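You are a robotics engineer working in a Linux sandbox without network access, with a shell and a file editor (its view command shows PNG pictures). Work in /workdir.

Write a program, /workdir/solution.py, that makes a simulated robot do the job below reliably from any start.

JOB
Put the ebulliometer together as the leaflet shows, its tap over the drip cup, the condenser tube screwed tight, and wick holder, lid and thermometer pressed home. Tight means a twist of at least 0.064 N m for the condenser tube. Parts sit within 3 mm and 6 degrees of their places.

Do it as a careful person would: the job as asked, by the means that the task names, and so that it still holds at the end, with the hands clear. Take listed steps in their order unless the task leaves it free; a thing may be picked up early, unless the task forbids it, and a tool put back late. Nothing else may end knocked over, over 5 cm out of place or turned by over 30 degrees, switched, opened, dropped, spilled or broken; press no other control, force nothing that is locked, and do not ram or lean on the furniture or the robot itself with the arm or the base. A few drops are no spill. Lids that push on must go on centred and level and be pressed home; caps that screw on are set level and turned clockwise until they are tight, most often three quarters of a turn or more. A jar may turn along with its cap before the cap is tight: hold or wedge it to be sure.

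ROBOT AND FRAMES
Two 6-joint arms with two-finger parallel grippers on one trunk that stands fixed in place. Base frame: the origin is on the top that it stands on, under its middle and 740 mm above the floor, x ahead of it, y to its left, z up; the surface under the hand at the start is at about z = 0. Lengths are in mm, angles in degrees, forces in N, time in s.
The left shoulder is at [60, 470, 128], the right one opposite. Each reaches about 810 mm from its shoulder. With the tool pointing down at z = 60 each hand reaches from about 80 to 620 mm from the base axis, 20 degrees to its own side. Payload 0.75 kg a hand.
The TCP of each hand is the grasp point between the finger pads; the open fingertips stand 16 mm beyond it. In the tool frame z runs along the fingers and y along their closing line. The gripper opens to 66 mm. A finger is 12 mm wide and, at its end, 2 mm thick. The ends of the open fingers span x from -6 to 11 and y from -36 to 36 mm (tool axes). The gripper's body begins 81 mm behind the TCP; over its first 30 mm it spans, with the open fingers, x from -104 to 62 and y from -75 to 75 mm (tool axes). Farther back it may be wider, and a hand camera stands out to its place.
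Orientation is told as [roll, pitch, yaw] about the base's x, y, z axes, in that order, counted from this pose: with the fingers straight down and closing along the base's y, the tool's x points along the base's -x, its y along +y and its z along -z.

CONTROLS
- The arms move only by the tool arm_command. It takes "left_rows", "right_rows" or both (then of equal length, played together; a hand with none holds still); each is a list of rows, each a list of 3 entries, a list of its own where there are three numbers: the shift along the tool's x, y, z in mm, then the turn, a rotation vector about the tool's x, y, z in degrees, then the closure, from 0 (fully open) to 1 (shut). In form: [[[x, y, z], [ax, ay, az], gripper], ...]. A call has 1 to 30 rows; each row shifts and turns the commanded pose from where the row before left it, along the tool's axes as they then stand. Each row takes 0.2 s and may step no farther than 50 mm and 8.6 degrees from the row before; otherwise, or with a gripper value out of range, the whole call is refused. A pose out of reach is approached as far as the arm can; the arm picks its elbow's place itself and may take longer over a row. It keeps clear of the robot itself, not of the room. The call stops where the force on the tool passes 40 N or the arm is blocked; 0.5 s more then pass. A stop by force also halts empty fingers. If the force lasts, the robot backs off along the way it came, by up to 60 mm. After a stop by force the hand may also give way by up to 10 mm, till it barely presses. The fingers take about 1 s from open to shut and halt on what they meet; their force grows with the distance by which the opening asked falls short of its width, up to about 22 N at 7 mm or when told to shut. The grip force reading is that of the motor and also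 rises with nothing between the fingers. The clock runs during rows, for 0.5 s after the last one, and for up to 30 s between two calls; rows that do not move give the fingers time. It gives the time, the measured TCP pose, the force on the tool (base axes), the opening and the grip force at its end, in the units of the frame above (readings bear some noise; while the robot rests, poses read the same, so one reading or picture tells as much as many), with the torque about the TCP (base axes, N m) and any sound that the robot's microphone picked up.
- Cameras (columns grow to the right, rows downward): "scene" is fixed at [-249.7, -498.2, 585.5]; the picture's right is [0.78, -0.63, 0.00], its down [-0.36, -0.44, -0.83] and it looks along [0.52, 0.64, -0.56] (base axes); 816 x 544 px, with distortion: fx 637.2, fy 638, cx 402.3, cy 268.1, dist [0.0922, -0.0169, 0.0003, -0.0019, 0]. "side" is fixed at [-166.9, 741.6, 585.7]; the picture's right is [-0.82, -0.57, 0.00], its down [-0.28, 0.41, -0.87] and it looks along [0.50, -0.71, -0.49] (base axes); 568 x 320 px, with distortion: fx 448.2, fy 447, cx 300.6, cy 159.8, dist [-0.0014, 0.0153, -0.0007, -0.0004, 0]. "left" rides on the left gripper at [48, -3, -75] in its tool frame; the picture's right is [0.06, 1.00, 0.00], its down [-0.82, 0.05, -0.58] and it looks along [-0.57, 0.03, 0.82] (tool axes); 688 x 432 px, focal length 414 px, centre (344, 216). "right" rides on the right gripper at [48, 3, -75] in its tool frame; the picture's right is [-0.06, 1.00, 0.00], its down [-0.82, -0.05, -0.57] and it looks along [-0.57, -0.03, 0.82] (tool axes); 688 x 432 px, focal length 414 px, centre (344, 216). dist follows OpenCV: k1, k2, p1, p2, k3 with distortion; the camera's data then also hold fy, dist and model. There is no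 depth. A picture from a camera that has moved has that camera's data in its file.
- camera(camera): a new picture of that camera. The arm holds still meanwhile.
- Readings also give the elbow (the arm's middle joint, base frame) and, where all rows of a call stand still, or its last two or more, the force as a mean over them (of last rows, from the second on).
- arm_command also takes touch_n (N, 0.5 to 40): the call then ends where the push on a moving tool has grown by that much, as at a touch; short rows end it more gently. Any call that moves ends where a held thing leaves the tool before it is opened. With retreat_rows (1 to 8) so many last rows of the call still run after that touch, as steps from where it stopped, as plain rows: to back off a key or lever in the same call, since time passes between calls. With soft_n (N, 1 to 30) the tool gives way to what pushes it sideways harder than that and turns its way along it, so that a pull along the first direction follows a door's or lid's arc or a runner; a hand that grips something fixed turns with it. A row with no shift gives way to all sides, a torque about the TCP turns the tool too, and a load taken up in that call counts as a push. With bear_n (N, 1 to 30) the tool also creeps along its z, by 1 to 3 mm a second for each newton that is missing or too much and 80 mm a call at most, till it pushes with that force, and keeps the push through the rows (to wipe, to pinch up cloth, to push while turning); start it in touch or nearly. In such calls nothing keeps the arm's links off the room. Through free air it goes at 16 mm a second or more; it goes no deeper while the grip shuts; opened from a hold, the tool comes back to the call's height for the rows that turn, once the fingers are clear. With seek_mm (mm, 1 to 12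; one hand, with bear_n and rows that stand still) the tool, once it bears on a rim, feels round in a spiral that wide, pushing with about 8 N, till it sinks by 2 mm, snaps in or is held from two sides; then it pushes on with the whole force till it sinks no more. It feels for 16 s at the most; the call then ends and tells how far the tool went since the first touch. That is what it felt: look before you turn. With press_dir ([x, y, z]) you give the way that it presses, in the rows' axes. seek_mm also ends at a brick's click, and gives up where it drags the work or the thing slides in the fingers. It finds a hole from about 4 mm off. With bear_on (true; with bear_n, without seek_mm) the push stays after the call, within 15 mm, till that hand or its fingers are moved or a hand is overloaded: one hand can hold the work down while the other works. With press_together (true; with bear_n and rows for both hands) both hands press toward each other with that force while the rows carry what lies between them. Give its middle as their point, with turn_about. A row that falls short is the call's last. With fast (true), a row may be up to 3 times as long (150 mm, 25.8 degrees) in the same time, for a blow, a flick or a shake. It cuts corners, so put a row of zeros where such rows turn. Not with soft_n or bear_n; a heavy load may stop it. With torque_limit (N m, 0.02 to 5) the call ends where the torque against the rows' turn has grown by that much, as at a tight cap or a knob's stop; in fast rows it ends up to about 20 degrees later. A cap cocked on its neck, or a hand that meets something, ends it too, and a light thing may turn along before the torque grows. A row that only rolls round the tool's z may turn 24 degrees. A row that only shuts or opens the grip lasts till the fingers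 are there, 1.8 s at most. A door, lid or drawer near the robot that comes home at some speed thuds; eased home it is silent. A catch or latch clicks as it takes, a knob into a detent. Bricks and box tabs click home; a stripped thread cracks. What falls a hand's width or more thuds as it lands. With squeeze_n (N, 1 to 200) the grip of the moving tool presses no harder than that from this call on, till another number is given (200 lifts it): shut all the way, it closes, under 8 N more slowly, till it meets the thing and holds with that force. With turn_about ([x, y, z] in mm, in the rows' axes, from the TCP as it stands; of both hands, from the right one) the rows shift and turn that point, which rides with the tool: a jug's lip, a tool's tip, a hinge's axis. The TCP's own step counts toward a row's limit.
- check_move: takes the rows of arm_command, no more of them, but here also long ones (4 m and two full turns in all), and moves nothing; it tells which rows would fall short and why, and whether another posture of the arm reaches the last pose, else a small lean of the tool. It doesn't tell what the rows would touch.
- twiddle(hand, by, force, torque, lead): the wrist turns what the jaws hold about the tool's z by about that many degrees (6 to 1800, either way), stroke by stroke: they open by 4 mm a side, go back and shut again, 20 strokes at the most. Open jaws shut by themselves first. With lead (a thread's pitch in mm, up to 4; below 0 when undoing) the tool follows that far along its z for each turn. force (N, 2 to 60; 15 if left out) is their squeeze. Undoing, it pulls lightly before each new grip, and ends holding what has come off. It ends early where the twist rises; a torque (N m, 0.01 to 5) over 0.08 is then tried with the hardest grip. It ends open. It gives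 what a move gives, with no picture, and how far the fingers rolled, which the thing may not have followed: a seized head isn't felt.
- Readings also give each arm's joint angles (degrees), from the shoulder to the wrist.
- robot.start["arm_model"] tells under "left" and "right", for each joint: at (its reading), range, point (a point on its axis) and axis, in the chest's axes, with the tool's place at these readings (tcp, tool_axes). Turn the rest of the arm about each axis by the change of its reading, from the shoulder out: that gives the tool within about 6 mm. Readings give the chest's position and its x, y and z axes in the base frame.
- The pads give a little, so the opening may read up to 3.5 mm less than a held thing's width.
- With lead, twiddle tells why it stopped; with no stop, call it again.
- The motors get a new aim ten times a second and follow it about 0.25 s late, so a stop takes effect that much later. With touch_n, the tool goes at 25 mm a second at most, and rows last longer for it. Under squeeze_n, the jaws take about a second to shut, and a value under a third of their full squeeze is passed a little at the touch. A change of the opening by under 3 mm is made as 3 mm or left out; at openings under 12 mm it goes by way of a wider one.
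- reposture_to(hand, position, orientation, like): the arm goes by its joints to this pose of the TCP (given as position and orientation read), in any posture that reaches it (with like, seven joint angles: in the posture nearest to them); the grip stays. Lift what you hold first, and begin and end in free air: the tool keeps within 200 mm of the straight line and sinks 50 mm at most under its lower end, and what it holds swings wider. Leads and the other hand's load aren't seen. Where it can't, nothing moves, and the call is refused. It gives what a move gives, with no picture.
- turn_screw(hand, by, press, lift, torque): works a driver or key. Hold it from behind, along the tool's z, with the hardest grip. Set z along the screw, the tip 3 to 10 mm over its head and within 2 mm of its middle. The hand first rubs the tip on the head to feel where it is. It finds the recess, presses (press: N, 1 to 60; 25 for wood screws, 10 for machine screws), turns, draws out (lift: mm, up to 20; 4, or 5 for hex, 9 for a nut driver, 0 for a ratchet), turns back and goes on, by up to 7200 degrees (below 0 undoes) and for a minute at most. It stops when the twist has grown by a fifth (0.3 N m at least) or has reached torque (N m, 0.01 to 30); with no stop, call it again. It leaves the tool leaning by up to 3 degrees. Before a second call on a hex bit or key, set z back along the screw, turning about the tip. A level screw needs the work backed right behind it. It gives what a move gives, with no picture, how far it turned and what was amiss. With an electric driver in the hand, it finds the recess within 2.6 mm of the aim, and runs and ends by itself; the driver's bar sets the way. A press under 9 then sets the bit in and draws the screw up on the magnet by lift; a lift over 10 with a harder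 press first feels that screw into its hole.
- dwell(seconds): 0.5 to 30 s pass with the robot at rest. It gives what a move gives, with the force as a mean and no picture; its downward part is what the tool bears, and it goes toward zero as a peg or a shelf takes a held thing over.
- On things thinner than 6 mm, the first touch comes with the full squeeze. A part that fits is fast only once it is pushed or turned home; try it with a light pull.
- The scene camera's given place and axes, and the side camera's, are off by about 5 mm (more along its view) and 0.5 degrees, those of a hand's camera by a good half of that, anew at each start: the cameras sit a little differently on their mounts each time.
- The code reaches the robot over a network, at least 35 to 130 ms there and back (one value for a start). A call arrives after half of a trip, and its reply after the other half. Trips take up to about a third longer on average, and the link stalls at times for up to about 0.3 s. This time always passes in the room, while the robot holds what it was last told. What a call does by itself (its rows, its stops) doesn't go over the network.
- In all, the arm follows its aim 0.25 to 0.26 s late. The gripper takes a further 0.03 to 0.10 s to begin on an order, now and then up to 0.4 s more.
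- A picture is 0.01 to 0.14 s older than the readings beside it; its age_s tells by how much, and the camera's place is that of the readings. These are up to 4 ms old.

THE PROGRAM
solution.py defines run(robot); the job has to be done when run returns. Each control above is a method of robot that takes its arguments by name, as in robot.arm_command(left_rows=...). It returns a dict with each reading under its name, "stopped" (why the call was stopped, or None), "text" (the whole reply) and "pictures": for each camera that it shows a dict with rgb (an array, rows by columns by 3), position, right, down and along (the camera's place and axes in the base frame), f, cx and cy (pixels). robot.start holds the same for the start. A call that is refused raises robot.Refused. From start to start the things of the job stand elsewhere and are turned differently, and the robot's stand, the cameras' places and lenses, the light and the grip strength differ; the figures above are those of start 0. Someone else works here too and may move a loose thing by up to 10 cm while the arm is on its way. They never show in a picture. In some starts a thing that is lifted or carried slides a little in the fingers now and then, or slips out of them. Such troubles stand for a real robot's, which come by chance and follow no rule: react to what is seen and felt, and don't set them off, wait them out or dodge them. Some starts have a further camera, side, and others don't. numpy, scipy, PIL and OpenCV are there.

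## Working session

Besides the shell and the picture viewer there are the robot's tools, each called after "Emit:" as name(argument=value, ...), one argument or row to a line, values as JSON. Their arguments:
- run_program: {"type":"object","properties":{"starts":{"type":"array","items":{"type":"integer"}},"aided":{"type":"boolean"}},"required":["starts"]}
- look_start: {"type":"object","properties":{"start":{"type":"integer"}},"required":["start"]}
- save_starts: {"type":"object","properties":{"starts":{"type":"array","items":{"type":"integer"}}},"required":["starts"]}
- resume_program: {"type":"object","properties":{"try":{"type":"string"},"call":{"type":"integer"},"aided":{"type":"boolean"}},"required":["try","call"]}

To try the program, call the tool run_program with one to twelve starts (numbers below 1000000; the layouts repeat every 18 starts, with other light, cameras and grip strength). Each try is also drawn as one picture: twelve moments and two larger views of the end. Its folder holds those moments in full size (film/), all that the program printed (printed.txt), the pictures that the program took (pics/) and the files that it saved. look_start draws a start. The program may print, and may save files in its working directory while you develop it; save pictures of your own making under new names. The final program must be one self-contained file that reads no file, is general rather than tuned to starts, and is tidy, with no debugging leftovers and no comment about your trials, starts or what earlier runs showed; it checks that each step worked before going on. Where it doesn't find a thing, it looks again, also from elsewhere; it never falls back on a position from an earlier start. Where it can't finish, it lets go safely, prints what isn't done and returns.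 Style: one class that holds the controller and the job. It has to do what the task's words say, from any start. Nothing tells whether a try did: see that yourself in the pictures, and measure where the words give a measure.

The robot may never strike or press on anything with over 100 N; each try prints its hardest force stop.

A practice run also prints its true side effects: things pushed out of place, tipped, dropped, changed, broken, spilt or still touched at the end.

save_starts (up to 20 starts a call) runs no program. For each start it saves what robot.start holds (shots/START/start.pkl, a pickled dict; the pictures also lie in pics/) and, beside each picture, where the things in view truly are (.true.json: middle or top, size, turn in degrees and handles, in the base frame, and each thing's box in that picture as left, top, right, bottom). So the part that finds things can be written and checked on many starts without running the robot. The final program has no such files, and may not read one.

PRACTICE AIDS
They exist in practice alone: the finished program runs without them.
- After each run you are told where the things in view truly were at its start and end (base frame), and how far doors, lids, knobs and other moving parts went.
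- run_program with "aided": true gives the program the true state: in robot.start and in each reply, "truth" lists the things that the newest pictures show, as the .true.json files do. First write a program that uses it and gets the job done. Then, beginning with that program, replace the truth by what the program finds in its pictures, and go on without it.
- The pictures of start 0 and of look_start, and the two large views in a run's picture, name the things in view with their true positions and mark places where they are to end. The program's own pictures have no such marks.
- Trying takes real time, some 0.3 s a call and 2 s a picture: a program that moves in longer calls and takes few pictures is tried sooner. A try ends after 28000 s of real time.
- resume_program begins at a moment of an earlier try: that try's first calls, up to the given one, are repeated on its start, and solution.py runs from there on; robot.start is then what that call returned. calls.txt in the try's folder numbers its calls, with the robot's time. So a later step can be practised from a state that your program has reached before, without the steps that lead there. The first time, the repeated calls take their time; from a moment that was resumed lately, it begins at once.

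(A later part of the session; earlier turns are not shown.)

Emit:
run_program(
  starts=[324,325,326,327,328,329,330,331,332],
)

```text
start 324: the program ran to its end; ended at 873 s after 560 calls; force stops 0; side effects: none; picture: runs/038_start324/film.png
truly, at the start (base frame, mm): ebulliometer foot middle [296.0, 75.0, 13.0], turned -175.0 degrees; spirit lamp middle [57.0, 181.0, 17.0], turned 129.0 degrees; slotted chimney middle [184.0, 220.0, 38.0], turned 87.0 degrees; copper boiler middle [430.0, 406.0, 47.0], turned 84.0 degrees; cooling jacket middle [424.0, -185.0, 31.0], turned 99.0 degrees; drip cup middle [170.0, 126.0, 19.0], turned -131.0 degrees; wick holder middle [297.0, -74.0, 38.0], turned -87.0 degrees; condenser tube middle [300.0, -139.0, 74.0], turned -87.0 degrees; jacket lid middle [150.0, -221.0, 7.0], turned -138.0 degrees; thermometer middle [304.0, -204.0, 105.0], turned -87.0 degrees; ebulliometer leaflet middle [518.0, 74.0, 133.0], turned -87.0 degrees; thermometer holder middle [300.0, -139.0, 17.0], turned -87.0 degrees
truly, at the end (base frame, mm): ebulliometer foot middle [296.0, 75.0, 13.0], turned -175.0 degrees; spirit lamp middle [298.0, 54.0, 32.0], turned -50.0 degrees; slotted chimney middle [299.0, 55.0, 53.0], turned -176.0 degrees; copper boiler middle [296.0, 73.0, 119.0], turned -173.0 degrees; cooling jacket middle [312.0, 58.0, 204.0], turned 87.0 degrees; drip cup middle [293.0, 117.0, 34.0], turned -84.0 degrees; wick holder middle [298.0, 54.0, 53.0], turned -24.0 degrees; condenser tube middle [311.0, 58.0, 199.0], turned 21.0 degrees; jacket lid middle [312.0, 58.0, 234.0], turned -49.0 degrees; thermometer middle [279.0, 54.0, 236.0], turned 37.0 degrees
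The ebulliometer is assembled.

start 325: the program ran to its end; ended at 1033 s after 630 calls; force stops 0; side effects: none; picture: runs/038_start325/film.png
truly, at the start (base frame, mm): ebulliometer foot middle [266.0, -19.0, 13.0], turned -29.0 degrees; spirit lamp middle [238.0, 314.0, 17.0], turned -177.0 degrees; slotted chimney middle [199.0, 225.0, 38.0], turned 56.0 degrees; copper boiler middle [352.0, 179.0, 47.0], turned -91.0 degrees; cooling jacket middle [101.0, -90.0, 31.0], turned -5.0 degrees; drip cup middle [443.0, 99.0, 19.0], turned -134.0 degrees; wick holder middle [377.0, -225.0, 38.0], turned -85.0 degrees; condenser tube middle [383.0, -289.0, 74.0], turned -85.0 degrees; jacket lid middle [426.0, -133.0, 7.0], turned -74.0 degrees; thermometer middle [389.0, -354.0, 105.0], turned -85.0 degrees; thermometer holder middle [383.0, -289.0, 17.0], turned -85.0 degrees; ebulliometer leaflet middle [598.0, 13.0, 133.0], turned -94.0 degrees
truly, at the end (base frame, mm): ebulliometer foot middle [266.0, -19.0, 13.0], turned -29.0 degrees; spirit lamp middle [276.0, -3.0, 32.0], turned -95.0 degrees; slotted chimney middle [277.0, -2.0, 53.0], turned -31.0 degrees; copper boiler middle [268.0, -17.0, 119.0], turned -29.0 degrees; cooling jacket middle [265.0, 4.0, 204.0], turned -41.0 degrees; drip cup middle [247.0, -56.0, 34.0], turned -148.0 degrees; wick holder middle [276.0, -3.0, 53.0], turned -40.0 degrees; condenser tube middle [265.0, 4.0, 199.0], turned 61.0 degrees; jacket lid middle [265.0, 4.0, 234.0], turned -92.0 degrees; thermometer middle [293.0, -12.0, 236.0], turned 74.0 degrees; thermometer holder middle [383.0, -290.0, 17.0], turned -84.0 degrees
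Trying again: the fingers do not hold the boiler.
The ebulliometer is assembled.

start 326: the program ran to its end; ended at 392 s after 187 calls; force stops 0; side effects: none; picture: runs/038_start326/film.png
truly, at the start (base frame, mm): ebulliometer foot middle [268.0, 20.0, 13.0], turned 107.0 degrees; spirit lamp middle [69.0, 301.0, 17.0], turned 177.0 degrees; slotted chimney middle [422.0, 172.0, 38.0], turned -158.0 degrees; copper boiler middle [287.0, 284.0, 47.0], turned 26.0 degrees; cooling jacket middle [360.0, -239.0, 31.0], turned 179.0 degrees; drip cup middle [54.0, 71.0, 19.0], turned -73.0 degrees; wick holder middle [269.0, -177.0, 38.0], turned -80.0 degrees; condenser tube middle [280.0, -241.0, 74.0], turned -80.0 degrees; jacket lid middle [59.0, -190.0, 7.0], turned -15.0 degrees; thermometer middle [292.0, -305.0, 105.0], turned -80.0 degrees; thermometer holder middle [280.0, -241.0, 17.0], turned -80.0 degrees; ebulliometer leaflet middle [584.0, -80.0, 133.0], turned -91.0 degrees
truly, at the end (base frame, mm): ebulliometer foot middle [268.0, 20.0, 13.0], turned 107.0 degrees; spirit lamp middle [-5.0, 342.0, 17.0], turned -177.0 degrees; slotted chimney middle [422.0, 172.0, 38.0], turned -158.0 degrees; copper boiler middle [287.0, 284.0, 47.0], turned 26.0 degrees; cooling jacket middle [360.0, -239.0, 31.0], turned 179.0 degrees; drip cup middle [54.0, 71.0, 19.0], turned -73.0 degrees; wick holder middle [269.0, -177.0, 38.0], turned -80.0 degrees; condenser tube middle [280.0, -241.0, 74.0], turned -80.0 degrees; jacket lid middle [59.0, -190.0, 7.0], turned -15.0 degrees; thermometer middle [292.0, -305.0, 105.0], turned -80.0 degrees; thermometer holder middle [280.0, -241.0, 17.0], turned -80.0 degrees
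Trying again: the lamp does not show where it was.
Trying again: the fingers do not hold the lamp.
Trying again: the fingers do not hold the lamp.
Trying again: the fingers do not hold the lamp.
Trying again: the fingers do not hold the lamp.
Not done: fitting the lamp, fitting the cup, fitting the wick, fitting the chimney, fitting the boiler, fitting the tube, screwing the tube tight, fitting the jacket, fitting the lid, fitting the thermometer, setting the tap over the cup.

start 327: the program ran to its end; ended at 904 s after 584 calls; force stops 0; side effects: none; picture: runs/038_start327/film.png
truly, at the start (base frame, mm): ebulliometer foot middle [86.0, -221.0, 13.0], turned 31.0 degrees; spirit lamp middle [399.0, 134.0, 17.0], turned 35.0 degrees; slotted chimney middle [267.0, 260.0, 38.0], turned -65.0 degrees; copper boiler middle [284.0, 170.0, 47.0], turned 87.0 degrees; cooling jacket middle [398.0, -199.0, 31.0], turned 82.0 degrees; drip cup middle [39.0, 80.0, 19.0], turned 114.0 degrees; wick holder middle [289.0, -172.0, 38.0], turned -94.0 degrees; condenser tube middle [285.0, -237.0, 74.0], turned -94.0 degrees; jacket lid middle [199.0, -60.0, 7.0], turned 53.0 degrees; thermometer middle [281.0, -302.0, 105.0], turned -94.0 degrees; ebulliometer leaflet middle [551.0, 31.0, 133.0], turned -92.0 degrees; thermometer holder middle [285.0, -237.0, 17.0], turned -94.0 degrees
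truly, at the end (base frame, mm): ebulliometer foot middle [86.0, -221.0, 13.0], turned 31.0 degrees; spirit lamp middle [75.0, -203.0, 32.0], turned 6.0 degrees; slotted chimney middle [76.0, -204.0, 53.0], turned 29.0 degrees; copper boiler middle [84.0, -220.0, 119.0], turned 30.0 degrees; cooling jacket middle [64.0, -211.0, 204.0], turned -82.0 degrees; drip cup middle [108.0, -258.0, 34.0], turned 177.0 degrees; wick holder middle [75.0, -203.0, 53.0], turned 119.0 degrees; condenser tube middle [64.0, -212.0, 199.0], turned 105.0 degrees; jacket lid middle [64.0, -211.0, 234.0], turned 84.0 degrees; thermometer middle [92.0, -195.0, 236.0], turned -62.0 degrees; thermometer holder middle [285.0, -239.0, 17.0], turned -94.0 degrees
The ebulliometer is assembled.

start 328: the program ran to its end; ended at 1058 s after 643 calls; force stops 0; side effects: none; picture: runs/038_start328/film.png
truly, at the start (base frame, mm): ebulliometer foot middle [298.0, 221.0, 13.0], turned -21.0 degrees; spirit lamp middle [286.0, 70.0, 17.0], turned -8.0 degrees; slotted chimney middle [107.0, 147.0, 38.0], turned 40.0 degrees; copper boiler middle [305.0, 504.0, 47.0], turned 62.0 degrees; cooling jacket middle [48.0, 229.0, 31.0], turned -158.0 degrees; drip cup middle [323.0, 589.0, 19.0], turned -8.0 degrees; wick holder middle [305.0, -87.0, 38.0], turned -80.0 degrees; condenser tube middle [317.0, -151.0, 74.0], turned -80.0 degrees; jacket lid middle [494.0, -184.0, 7.0], turned -27.0 degrees; thermometer middle [328.0, -215.0, 105.0], turned -80.0 degrees; ebulliometer leaflet middle [532.0, 300.0, 133.0], turned -88.0 degrees; thermometer holder middle [317.0, -151.0, 17.0], turned -80.0 degrees
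truly, at the end (base frame, mm): ebulliometer foot middle [298.0, 221.0, 13.0], turned -21.0 degrees; spirit lamp middle [305.0, 238.0, 32.0], turned -162.0 degrees; slotted chimney middle [306.0, 239.0, 53.0], turned -22.0 degrees; copper boiler middle [300.0, 224.0, 119.0], turned -21.0 degrees; cooling jacket middle [295.0, 244.0, 204.0], turned -1.0 degrees; drip cup middle [284.0, 181.0, 34.0], turned 106.0 degrees; condenser tube middle [294.0, 244.0, 199.0], turned -126.0 degrees; jacket lid middle [295.0, 244.0, 234.0], turned -38.0 degrees; thermometer middle [324.0, 232.0, 236.0], turned -111.0 degrees; ebulliometer leaflet middle [532.0, 300.0, 133.0], turned -88.0 degrees
Trying again: the fingers do not hold the chimney.
Trying again: the jacket does not show where it was.
The ebulliometer is assembled.

start 329: the program ran to its end; ended at 859 s after 576 calls; force stops 0; side effects: none; picture: runs/038_start329/film.png
truly, at the start (base frame, mm): ebulliometer foot middle [201.0, 195.0, 13.0], turned -144.0 degrees; spirit lamp middle [162.0, -1.0, 17.0], turned -122.0 degrees; slotted chimney middle [382.0, 187.0, 38.0], turned -94.0 degrees; copper boiler middle [366.0, 303.0, 47.0], turned -90.0 degrees; cooling jacket middle [386.0, 43.0, 31.0], turned 161.0 degrees; drip cup middle [279.0, 340.0, 19.0], turned 14.0 degrees; wick holder middle [355.0, -49.0, 38.0], turned -108.0 degrees; condenser tube middle [335.0, -110.0, 74.0], turned -108.0 degrees; jacket lid middle [159.0, -236.0, 7.0], turned 103.0 degrees; thermometer middle [315.0, -172.0, 105.0], turned -108.0 degrees; thermometer holder middle [335.0, -110.0, 17.0], turned -108.0 degrees; ebulliometer leaflet middle [598.0, 204.0, 133.0], turned -92.0 degrees
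truly, at the end (base frame, mm): ebulliometer foot middle [201.0, 195.0, 13.0], turned -144.0 degrees; spirit lamp middle [213.0, 177.0, 32.0], turned 32.0 degrees; slotted chimney middle [212.0, 178.0, 53.0], turned -146.0 degrees; copper boiler middle [203.0, 192.0, 119.0], turned -144.0 degrees; cooling jacket middle [223.0, 185.0, 204.0], turned -138.0 degrees; drip cup middle [177.0, 228.0, 34.0], turned 113.0 degrees; wick holder middle [213.0, 177.0, 53.0], turned -157.0 degrees; condenser tube middle [223.0, 186.0, 199.0], turned -129.0 degrees; jacket lid middle [223.0, 185.0, 234.0], turned 70.0 degrees; thermometer middle [197.0, 167.0, 236.0], turned -158.0 degrees
The ebulliometer is assembled.

start 330: the program ran to its end; ended at 1039 s after 620 calls; force stops 0; side effects: none; picture: runs/038_start330/film.png
truly, at the start (base frame, mm): ebulliometer foot middle [295.0, 37.0, 13.0], turned -137.0 degrees; spirit lamp middle [423.0, 199.0, 17.0], turned 101.0 degrees; slotted chimney middle [246.0, 241.0, 38.0], turned -15.0 degrees; copper boiler middle [255.0, 372.0, 47.0], turned 102.0 degrees; cooling jacket middle [81.0, -23.0, 31.0], turned -88.0 degrees; drip cup middle [136.0, 275.0, 19.0], turned -112.0 degrees; wick holder middle [280.0, -117.0, 38.0], turned -104.0 degrees; condenser tube middle [264.0, -180.0, 74.0], turned -104.0 degrees; jacket lid middle [461.0, -220.0, 7.0], turned 84.0 degrees; thermometer middle [248.0, -243.0, 105.0], turned -104.0 degrees; thermometer holder middle [264.0, -180.0, 17.0], turned -104.0 degrees; ebulliometer leaflet middle [619.0, 125.0, 133.0], turned -82.0 degrees
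truly, at the end (base frame, mm): ebulliometer foot middle [295.0, 37.0, 13.0], turned -137.0 degrees; spirit lamp middle [309.0, 24.0, 32.0], turned 156.0 degrees; slotted chimney middle [309.0, 21.0, 53.0], turned -138.0 degrees; copper boiler middle [298.0, 34.0, 119.0], turned -137.0 degrees; cooling jacket middle [320.0, 31.0, 204.0], turned -155.0 degrees; drip cup middle [268.0, 66.0, 34.0], turned -163.0 degrees; wick holder middle [309.0, 24.0, 53.0], turned 43.0 degrees; condenser tube middle [319.0, 30.0, 199.0], turned -46.0 degrees; jacket lid middle [320.0, 31.0, 234.0], turned 78.0 degrees; thermometer middle [297.0, 9.0, 236.0], turned -123.0 degrees
Trying again: the fingers do not hold the boiler.
The ebulliometer is assembled.

start 331: the program ran to its end; ended at 996 s after 635 calls; force stops 0; side effects: none; picture: runs/038_start331/film.png
truly, at the start (base frame, mm): ebulliometer foot middle [291.0, -119.0, 13.0], turned 55.0 degrees; spirit lamp middle [258.0, 271.0, 17.0], turned 46.0 degrees; slotted chimney middle [111.0, 23.0, 38.0], turned 50.0 degrees; copper boiler middle [274.0, 51.0, 47.0], turned 5.0 degrees; cooling jacket middle [97.0, -179.0, 31.0], turned 28.0 degrees; drip cup middle [354.0, 120.0, 19.0], turned -27.0 degrees; wick holder middle [390.0, -298.0, 38.0], turned -86.0 degrees; condenser tube middle [394.0, -363.0, 74.0], turned -86.0 degrees; jacket lid middle [73.0, -106.0, 7.0], turned 126.0 degrees; thermometer middle [399.0, -428.0, 105.0], turned -86.0 degrees; thermometer holder middle [394.0, -363.0, 17.0], turned -86.0 degrees
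truly, at the end (base frame, mm): ebulliometer foot middle [291.0, -119.0, 13.0], turned 55.0 degrees; slotted chimney middle [274.0, -106.0, 53.0], turned 56.0 degrees; copper boiler middle [289.0, -117.0, 119.0], turned 54.0 degrees; cooling jacket middle [268.0, -117.0, 204.0], turned -137.0 degrees; drip cup middle [327.0, -144.0, 34.0], turned 26.0 degrees; wick holder middle [275.0, -109.0, 53.0], turned 97.0 degrees; condenser tube middle [267.0, -118.0, 199.0], turned 84.0 degrees; jacket lid middle [268.0, -117.0, 234.0], turned 8.0 degrees; thermometer middle [286.0, -92.0, 236.0], turned 69.0 degrees; thermometer holder middle [394.0, -363.0, 17.0], turned -86.0 degrees
Trying again: the right arm was stopped: stopped in row 7 (right hand): the held thing left the tool; the commanded pose is now the measured one.
The ebulliometer is assembled.

start 332: the program ran to its end; ended at 966 s after 643 calls; force stops 0; side effects: none; picture: runs/038_start332/film.png
truly, at the start (base frame, mm): ebulliometer foot middle [208.0, -5.0, 13.0], turned -133.0 degrees; spirit lamp middle [394.0, 98.0, 17.0], turned 54.0 degrees; slotted chimney middle [83.0, 255.0, 38.0], turned -33.0 degrees; copper boiler middle [372.0, 250.0, 47.0], turned -84.0 degrees; cooling jacket middle [38.0, -261.0, 31.0], turned 50.0 degrees; drip cup middle [230.0, 344.0, 19.0], turned -46.0 degrees; wick holder middle [357.0, -116.0, 38.0], turned -71.0 degrees; condenser tube middle [379.0, -177.0, 74.0], turned -71.0 degrees; jacket lid middle [261.0, -240.0, 7.0], turned 69.0 degrees; thermometer middle [400.0, -239.0, 105.0], turned -71.0 degrees; thermometer holder middle [379.0, -177.0, 17.0], turned -71.0 degrees; ebulliometer leaflet middle [572.0, 0.0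, 133.0], turned -83.0 degrees
truly, at the end (base frame, mm): ebulliometer foot middle [208.0, -5.0, 13.0], turned -133.0 degrees; spirit lamp middle [223.0, -18.0, 32.0], turned 46.0 degrees; slotted chimney middle [223.0, -18.0, 53.0], turned -134.0 degrees; copper boiler middle [211.0, -7.0, 119.0], turned -133.0 degrees; cooling jacket middle [232.0, -8.0, 204.0], turned -73.0 degrees; drip cup middle [178.0, 23.0, 34.0], turned -148.0 degrees; wick holder middle [223.0, -18.0, 53.0], turned 62.0 degrees; condenser tube middle [232.0, -9.0, 199.0], turned 47.0 degrees; jacket lid middle [232.0, -8.0, 234.0], turned -172.0 degrees; thermometer middle [210.0, -32.0, 236.0], turned -58.0 degrees
Trying again: the thermometer does not show where it was.
The ebulliometer is assembled.
```

Emit:
run_program(
  starts=[333,334,335,336,337,338,339,340,341],
)

```text
start 333: the program ran to its end; ended at 957 s after 620 calls; force stops 0; side effects: none; picture: runs/039_start333/film.png
truly, at the start (base frame, mm): ebulliometer foot middle [203.0, -34.0, 13.0], turned 110.0 degrees; spirit lamp middle [54.0, -184.0, 17.0], turned -1.0 degrees; slotted chimney middle [256.0, 244.0, 38.0], turned -171.0 degrees; copper boiler middle [377.0, 271.0, 47.0], turned 18.0 degrees; cooling jacket middle [214.0, -244.0, 31.0], turned 128.0 degrees; drip cup middle [165.0, 331.0, 19.0], turned 82.0 degrees; wick holder middle [416.0, -60.0, 38.0], turned -108.0 degrees; condenser tube middle [396.0, -122.0, 74.0], turned -108.0 degrees; jacket lid middle [118.0, 105.0, 7.0], turned 73.0 degrees; thermometer middle [376.0, -184.0, 105.0], turned -108.0 degrees; thermometer holder middle [396.0, -122.0, 17.0], turned -108.0 degrees; ebulliometer leaflet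 middle [572.0, -83.0, 133.0], turned -87.0 degrees
truly, at the end (base frame, mm): ebulliometer foot middle [203.0, -34.0, 13.0], turned 110.0 degrees; spirit lamp middle [184.0, -41.0, 32.0], turned -62.0 degrees; slotted chimney middle [184.0, -39.0, 53.0], turned 109.0 degrees; copper boiler middle [200.0, -34.0, 119.0], turned 109.0 degrees; cooling jacket middle [188.0, -52.0, 204.0], turned -92.0 degrees; drip cup middle [244.0, -19.0, 34.0], turned 157.0 degrees; wick holder middle [184.0, -41.0, 53.0], turned -175.0 degrees; condenser tube middle [189.0, -52.0, 199.0], turned 35.0 degrees; jacket lid middle [188.0, -52.0, 234.0], turned 151.0 degrees; thermometer middle [178.0, -22.0, 236.0], turned -102.0 degrees
The ebulliometer is assembled.

start 334: the program ran to its end; ended at 860 s after 565 calls; force stops 0; side effects: none; picture: runs/039_start334/film.png
truly, at the start (base frame, mm): ebulliometer foot middle [209.0, -12.0, 13.0], turned -78.0 degrees; spirit lamp middle [139.0, -154.0, 17.0], turned -45.0 degrees; slotted chimney middle [206.0, 252.0, 38.0], turned -92.0 degrees; copper boiler middle [361.0, 270.0, 47.0], turned 107.0 degrees; cooling jacket middle [296.0, -211.0, 31.0], turned -161.0 degrees; drip cup middle [397.0, 169.0, 19.0], turned -96.0 degrees; wick holder middle [405.0, -125.0, 38.0], turned -101.0 degrees; condenser tube middle [393.0, -189.0, 74.0], turned -101.0 degrees; jacket lid middle [346.0, -35.0, 7.0], turned -87.0 degrees; thermometer middle [381.0, -252.0, 105.0], turned -101.0 degrees; ebulliometer leaflet middle [565.0, 62.0, 133.0], turned -94.0 degrees; thermometer holder middle [393.0, -189.0, 17.0], turned -101.0 degrees
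truly, at the end (base frame, mm): ebulliometer foot middle [209.0, -12.0, 13.0], turned -78.0 degrees; spirit lamp middle [230.0, -6.0, 32.0], turned -127.0 degrees; slotted chimney middle [229.0, -8.0, 53.0], turned -76.0 degrees; copper boiler middle [211.0, -11.0, 119.0], turned -78.0 degrees; cooling jacket middle [226.0, 6.0, 204.0], turned -62.0 degrees; drip cup middle [169.0, -22.0, 34.0], turned 156.0 degrees; wick holder middle [230.0, -6.0, 53.0], turned 56.0 degrees; condenser tube middle [225.0, 5.0, 199.0], turned 26.0 degrees; jacket lid middle [226.0, 6.0, 234.0], turned -57.0 degrees; thermometer middle [231.0, -25.0, 236.0], turned 41.0 degrees
The ebulliometer is assembled.

start 335: the program ran to its end; ended at 1062 s after 642 calls; force stops 0; side effects: none; picture: runs/039_start335/film.png
truly, at the start (base frame, mm): ebulliometer foot middle [345.0, 61.0, 13.0], turned -177.0 degrees; spirit lamp middle [426.0, 327.0, 17.0], turned 154.0 degrees; slotted chimney middle [187.0, 166.0, 38.0], turned -133.0 degrees; copper boiler middle [349.0, 279.0, 47.0], turned -172.0 degrees; cooling jacket middle [199.0, -37.0, 31.0], turned 147.0 degrees; drip cup middle [257.0, 287.0, 19.0], turned -86.0 degrees; wick holder middle [447.0, -102.0, 38.0], turned -108.0 degrees; condenser tube middle [427.0, -164.0, 74.0], turned -108.0 degrees; jacket lid middle [128.0, -145.0, 7.0], turned -25.0 degrees; thermometer middle [407.0, -226.0, 105.0], turned -108.0 degrees; thermometer holder middle [427.0, -164.0, 17.0], turned -108.0 degrees; ebulliometer leaflet middle [626.0, 197.0, 133.0], turned -82.0 degrees
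truly, at the end (base frame, mm): ebulliometer foot middle [345.0, 61.0, 13.0], turned -177.0 degrees; spirit lamp middle [347.0, 42.0, 32.0], turned -172.0 degrees; slotted chimney middle [345.0, 41.0, 53.0], turned -179.0 degrees; copper boiler middle [344.0, 58.0, 119.0], turned -177.0 degrees; cooling jacket middle [358.0, 42.0, 204.0], turned 123.0 degrees; drip cup middle [343.0, 102.0, 34.0], turned 136.0 degrees; wick holder middle [347.0, 42.0, 53.0], turned -42.0 degrees; condenser tube middle [358.0, 42.0, 199.0], turned -78.0 degrees; jacket lid middle [358.0, 42.0, 234.0], turned -131.0 degrees; thermometer middle [325.0, 40.0, 236.0], turned -75.0 degrees
Trying again: the chimney does not show where it was.
Trying again: the fingers do not hold the boiler.
The ebulliometer is assembled.

start 336: the program ran to its end; ended at 864 s after 560 calls; force stops 0; side effects: none; picture: runs/039_start336/film.png
truly, at the start (base frame, mm): ebulliometer foot middle [200.0, -97.0, 13.0], turned 67.0 degrees; spirit lamp middle [416.0, -88.0, 17.0], turned 21.0 degrees; slotted chimney middle [468.0, 84.0, 38.0], turned -94.0 degrees; copper boiler middle [381.0, 231.0, 47.0], turned -132.0 degrees; cooling jacket middle [332.0, 59.0, 31.0], turned -29.0 degrees; drip cup middle [268.0, 110.0, 19.0], turned 2.0 degrees; wick holder middle [280.0, -265.0, 38.0], turned -70.0 degrees; condenser tube middle [302.0, -327.0, 74.0], turned -70.0 degrees; jacket lid middle [462.0, -179.0, 7.0], turned 124.0 degrees; thermometer middle [324.0, -388.0, 105.0], turned -70.0 degrees; thermometer holder middle [302.0, -327.0, 17.0], turned -70.0 degrees; ebulliometer leaflet middle [634.0, -69.0, 133.0], turned -85.0 degrees
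truly, at the end (base frame, mm): ebulliometer foot middle [200.0, -97.0, 13.0], turned 67.0 degrees; spirit lamp middle [182.0, -89.0, 32.0], turned -33.0 degrees; slotted chimney middle [182.0, -88.0, 53.0], turned 65.0 degrees; copper boiler middle [198.0, -96.0, 119.0], turned 67.0 degrees; cooling jacket middle [177.0, -101.0, 204.0], turned -38.0 degrees; drip cup middle [239.0, -113.0, 34.0], turned -68.0 degrees; wick holder middle [182.0, -89.0, 53.0], turned 111.0 degrees; condenser tube middle [177.0, -101.0, 199.0], turned 97.0 degrees; jacket lid middle [177.0, -101.0, 234.0], turned -119.0 degrees; thermometer middle [190.0, -71.0, 236.0], turned 96.0 degrees; thermometer holder middle [302.0, -327.0, 17.0], turned -70.0 degrees
The ebulliometer is assembled.

start 337: the program ran to its end; ended at 874 s after 581 calls; force stops 0; side effects: none; picture: runs/039_start337/film.png
truly, at the start (base frame, mm): ebulliometer foot middle [182.0, -122.0, 13.0], turned 73.0 degrees; spirit lamp middle [163.0, 40.0, 17.0], turned -149.0 degrees; slotted chimney middle [214.0, 261.0, 38.0], turned 157.0 degrees; copper boiler middle [374.0, 17.0, 47.0], turned -165.0 degrees; cooling jacket middle [227.0, -448.0, 31.0], turned 134.0 degrees; drip cup middle [458.0, 177.0, 19.0], turned 153.0 degrees; wick holder middle [384.0, -194.0, 38.0], turned -106.0 degrees; condenser tube middle [366.0, -257.0, 74.0], turned -106.0 degrees; jacket lid middle [288.0, 6.0, 7.0], turned -109.0 degrees; thermometer middle [348.0, -319.0, 105.0], turned -106.0 degrees; thermometer holder middle [366.0, -257.0, 17.0], turned -106.0 degrees; ebulliometer leaflet middle [632.0, -149.0, 133.0], turned -100.0 degrees
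truly, at the end (base frame, mm): ebulliometer foot middle [182.0, -122.0, 13.0], turned 73.0 degrees; spirit lamp middle [162.0, -117.0, 32.0], turned -64.0 degrees; slotted chimney middle [163.0, -115.0, 53.0], turned 72.0 degrees; copper boiler middle [179.0, -121.0, 119.0], turned 73.0 degrees; cooling jacket middle [159.0, -128.0, 204.0], turned 72.0 degrees; drip cup middle [222.0, -134.0, 34.0], turned 72.0 degrees; wick holder middle [162.0, -117.0, 53.0], turned 88.0 degrees; condenser tube middle [159.0, -128.0, 199.0], turned 58.0 degrees; jacket lid middle [159.0, -128.0, 234.0], turned -133.0 degrees; thermometer middle [169.0, -98.0, 236.0], turned -77.0 degrees; thermometer holder middle [364.0, -260.0, 17.0], turned -105.0 degrees
The ebulliometer is assembled.

start 338: the program ran to its end; ended at 1047 s after 667 calls; force stops 0; side effects: none; picture: runs/039_start338/film.png
truly, at the start (base frame, mm): ebulliometer foot middle [267.0, -84.0, 13.0], turned -179.0 degrees; spirit lamp middle [184.0, 40.0, 17.0], turned -154.0 degrees; slotted chimney middle [107.0, 211.0, 38.0], turned -150.0 degrees; copper boiler middle [332.0, 178.0, 47.0], turned -139.0 degrees; cooling jacket middle [116.0, -231.0, 31.0], turned 41.0 degrees; drip cup middle [441.0, 178.0, 19.0], turned 105.0 degrees; wick holder middle [418.0, -213.0, 38.0], turned -116.0 degrees; condenser tube middle [390.0, -272.0, 74.0], turned -116.0 degrees; jacket lid middle [273.0, -267.0, 7.0], turned 78.0 degrees; thermometer middle [361.0, -330.0, 105.0], turned -116.0 degrees; thermometer holder middle [390.0, -272.0, 17.0], turned -116.0 degrees; ebulliometer leaflet middle [644.0, 12.0, 133.0], turned -85.0 degrees
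truly, at the end (base frame, mm): ebulliometer foot middle [267.0, -84.0, 13.0], turned -179.0 degrees; spirit lamp middle [265.0, -104.0, 32.0], turned -110.0 degrees; slotted chimney middle [267.0, -104.0, 53.0], turned 179.0 degrees; copper boiler middle [268.0, -88.0, 119.0], turned -180.0 degrees; cooling jacket middle [282.0, -105.0, 204.0], turned 106.0 degrees; drip cup middle [267.0, -42.0, 34.0], turned 121.0 degrees; wick holder middle [265.0, -104.0, 53.0], turned 63.0 degrees; condenser tube middle [281.0, -105.0, 199.0], turned -63.0 degrees; jacket lid middle [282.0, -105.0, 234.0], turned 146.0 degrees; thermometer middle [249.0, -104.0, 236.0], turned -60.0 degrees; thermometer holder middle [389.0, -273.0, 17.0], turned -116.0 degrees
Trying again: the cup does not show in its seat.
The ebulliometer is assembled.

start 339: the program ran to its end; ended at 1762 s after 1160 calls; force stops 0; side effects: none; picture: runs/039_start339/film.png
truly, at the start (base frame, mm): ebulliometer foot middle [358.0, -147.0, 13.0], turned 0.0 degrees; spirit lamp middle [157.0, 59.0, 17.0], turned -128.0 degrees; slotted chimney middle [228.0, 247.0, 38.0], turned -159.0 degrees; copper boiler middle [436.0, 9.0, 47.0], turned -153.0 degrees; cooling jacket middle [233.0, -517.0, 31.0], turned 46.0 degrees; drip cup middle [375.0, 132.0, 19.0], turned 62.0 degrees; wick holder middle [451.0, -293.0, 38.0], turned -104.0 degrees; condenser tube middle [435.0, -356.0, 74.0], turned -104.0 degrees; jacket lid middle [166.0, -289.0, 7.0], turned 10.0 degrees; thermometer middle [419.0, -419.0, 105.0], turned -104.0 degrees; thermometer holder middle [435.0, -356.0, 17.0], turned -104.0 degrees
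truly, at the end (base frame, mm): ebulliometer foot middle [358.0, -147.0, 13.0], turned 0.0 degrees; spirit lamp middle [359.0, -126.0, 32.0], turned -99.0 degrees; slotted chimney middle [359.0, -127.0, 53.0], turned -2.0 degrees; copper boiler middle [358.0, -144.0, 119.0], turned -1.0 degrees; cooling jacket middle [345.0, -126.0, 204.0], turned -160.0 degrees; drip cup middle [358.0, -188.0, 34.0], turned 18.0 degrees; wick holder middle [359.0, -126.0, 53.0], turned -73.0 degrees; condenser tube middle [345.0, -126.0, 199.0], turned 44.0 degrees; jacket lid middle [345.0, -126.0, 234.0], turned -120.0 degrees; thermometer middle [377.0, -127.0, 236.0], turned 42.0 degrees; thermometer holder middle [434.0, -357.0, 17.0], turned -104.0 degrees
Trying again: the boiler does not stand centred with its tap over the cup.
Trying again: the boiler does not stand centred with its tap over the cup.
Trying again: the boiler does not stand centred with its tap over the cup.
Trying again: the boiler does not stand centred with its tap over the cup.
Trying again: the boiler does not stand centred with its tap over the cup.
Not done: setting the tap over the cup.

start 340: the program ran to its end; ended at 970 s after 603 calls; force stops 0; side effects: none; picture: runs/039_start340/film.png
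truly, at the start (base frame, mm): ebulliometer foot middle [246.0, 17.0, 13.0], turned 140.0 degrees; spirit lamp middle [243.0, 333.0, 17.0], turned 70.0 degrees; slotted chimney middle [443.0, 21.0, 38.0], turned -106.0 degrees; copper boiler middle [425.0, 167.0, 47.0], turned 138.0 degrees; cooling jacket middle [222.0, -149.0, 31.0], turned 41.0 degrees; drip cup middle [232.0, 197.0, 19.0], turned 26.0 degrees; wick holder middle [344.0, -287.0, 38.0], turned -66.0 degrees; condenser tube middle [370.0, -346.0, 74.0], turned -66.0 degrees; jacket lid middle [365.0, -192.0, 7.0], turned -150.0 degrees; thermometer middle [396.0, -406.0, 105.0], turned -66.0 degrees; thermometer holder middle [370.0, -346.0, 17.0], turned -66.0 degrees; ebulliometer leaflet middle [608.0, 23.0, 133.0], turned -91.0 degrees
truly, at the end (base frame, mm): ebulliometer foot middle [246.0, 17.0, 13.0], turned 140.0 degrees; spirit lamp middle [234.0, 1.0, 32.0], turned -167.0 degrees; slotted chimney middle [232.0, 1.0, 53.0], turned 141.0 degrees; copper boiler middle [242.0, 15.0, 119.0], turned 142.0 degrees; cooling jacket middle [242.0, -7.0, 204.0], turned -33.0 degrees; drip cup middle [272.0, 48.0, 34.0], turned 76.0 degrees; wick holder middle [234.0, 1.0, 53.0], turned 111.0 degrees; condenser tube middle [242.0, -6.0, 199.0], turned 101.0 degrees; jacket lid middle [242.0, -7.0, 234.0], turned -46.0 degrees; thermometer middle [217.0, 13.0, 236.0], turned 98.0 degrees; thermometer holder middle [369.0, -346.0, 17.0], turned -66.0 degrees
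The ebulliometer is assembled.

start 341: the program ran to its end; ended at 985 s after 630 calls; force stops 0; side effects: none; picture: runs/039_start341/film.png
truly, at the start (base frame, mm): ebulliometer foot middle [345.0, 58.0, 13.0], turned -179.0 degrees; spirit lamp middle [516.0, 288.0, 17.0], turned 105.0 degrees; slotted chimney middle [20.0, 203.0, 38.0], turned 121.0 degrees; copper boiler middle [301.0, 392.0, 47.0], turned 104.0 degrees; cooling jacket middle [108.0, 155.0, 31.0], turned -140.0 degrees; drip cup middle [385.0, 210.0, 19.0], turned 15.0 degrees; wick holder middle [394.0, -73.0, 38.0], turned -101.0 degrees; condenser tube middle [382.0, -137.0, 74.0], turned -101.0 degrees; jacket lid middle [135.0, -144.0, 7.0], turned -117.0 degrees; thermometer middle [370.0, -201.0, 105.0], turned -101.0 degrees; thermometer holder middle [382.0, -137.0, 17.0], turned -101.0 degrees; ebulliometer leaflet middle [569.0, -10.0, 133.0], turned -95.0 degrees
truly, at the end (base frame, mm): ebulliometer foot middle [345.0, 58.0, 13.0], turned -179.0 degrees; spirit lamp middle [344.0, 38.0, 32.0], turned 83.0 degrees; slotted chimney middle [344.0, 37.0, 53.0], turned 178.0 degrees; copper boiler middle [344.0, 55.0, 119.0], turned -179.0 degrees; cooling jacket middle [358.0, 37.0, 204.0], turned 2.0 degrees; drip cup middle [344.0, 99.0, 34.0], turned 40.0 degrees; wick holder middle [344.0, 38.0, 53.0], turned -44.0 degrees; condenser tube middle [358.0, 38.0, 199.0], turned -73.0 degrees; jacket lid middle [358.0, 37.0, 234.0], turned -75.0 degrees; thermometer middle [326.0, 37.0, 236.0], turned -88.0 degrees
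Trying again: the fingers do not hold the lamp.
The ebulliometer is assembled.
```

```bash
cd /workdir && wc -l solution.py src/* && ls runs/038_start326 runs/038_start326/pics | head -80 && cat runs/038_start326/printed.txt
```

```text
  1828 solution.py
   188 src/a_geometry.py
   227 src/b_shapes.py
   184 src/c_pictures.py
   389 src/d_estimate.py
   281 src/e_motion.py
   578 src/f_skills.py
     4 src/z_run.py
  3679 total
runs/038_start326:
calls.txt
film
film.png
pics
printed.txt
solution.py

runs/038_start326/pics:
000_left.json
000_left.png
000_right.json
000_right.png
000_scene.json
000_scene.png
000_side.json
000_side.png
006_left.json
006_left.png
009_left.json
009_left.png
011_left.json
011_left.png
014_left.json
014_left.png
016_left.json
016_left.png
019_left.json
019_left.png
021_left.json
021_left.png
024_left.json
024_left.png
026_left.json
026_left.png
029_left.json
029_left.png
032_left.json
032_left.png
035_left.json
035_left.png
039_right.json
039_right.png
041_right.json
041_right.png
043_right.json
043_right.png
046_right.json
046_right.png
048_right.json
048_right.png
051_right.json
051_right.png
053_right.json
053_right.png
056_right.json
056_right.png
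058_right.json
058_right.png
061_right.json
061_right.png
064_right.json
064_right.png
067_right.json
067_right.png
073_left.json
073_left.png
078_left.json
078_left.png
085_left.json
085_left.png
088_left.json
088_left.png
092_left.json
092_left.png
096_right.json
096_right.png
098_right.json
098_right.png
103_left.json
Trying again: the lamp does not show where it was.
Trying again: the fingers do not hold the lamp.
Trying again: the fingers do not hold the lamp.
Trying again: the fingers do not hold the lamp.
Trying again: the fingers do not hold the lamp.
Not done: fitting the lamp, fitting the cup, fitting the wick, fitting the chimney, fitting the boiler, fitting the tube, screwing the tube tight, fitting the jacket, fitting the lid, fitting the thermometer, setting the tap over the cup.
```

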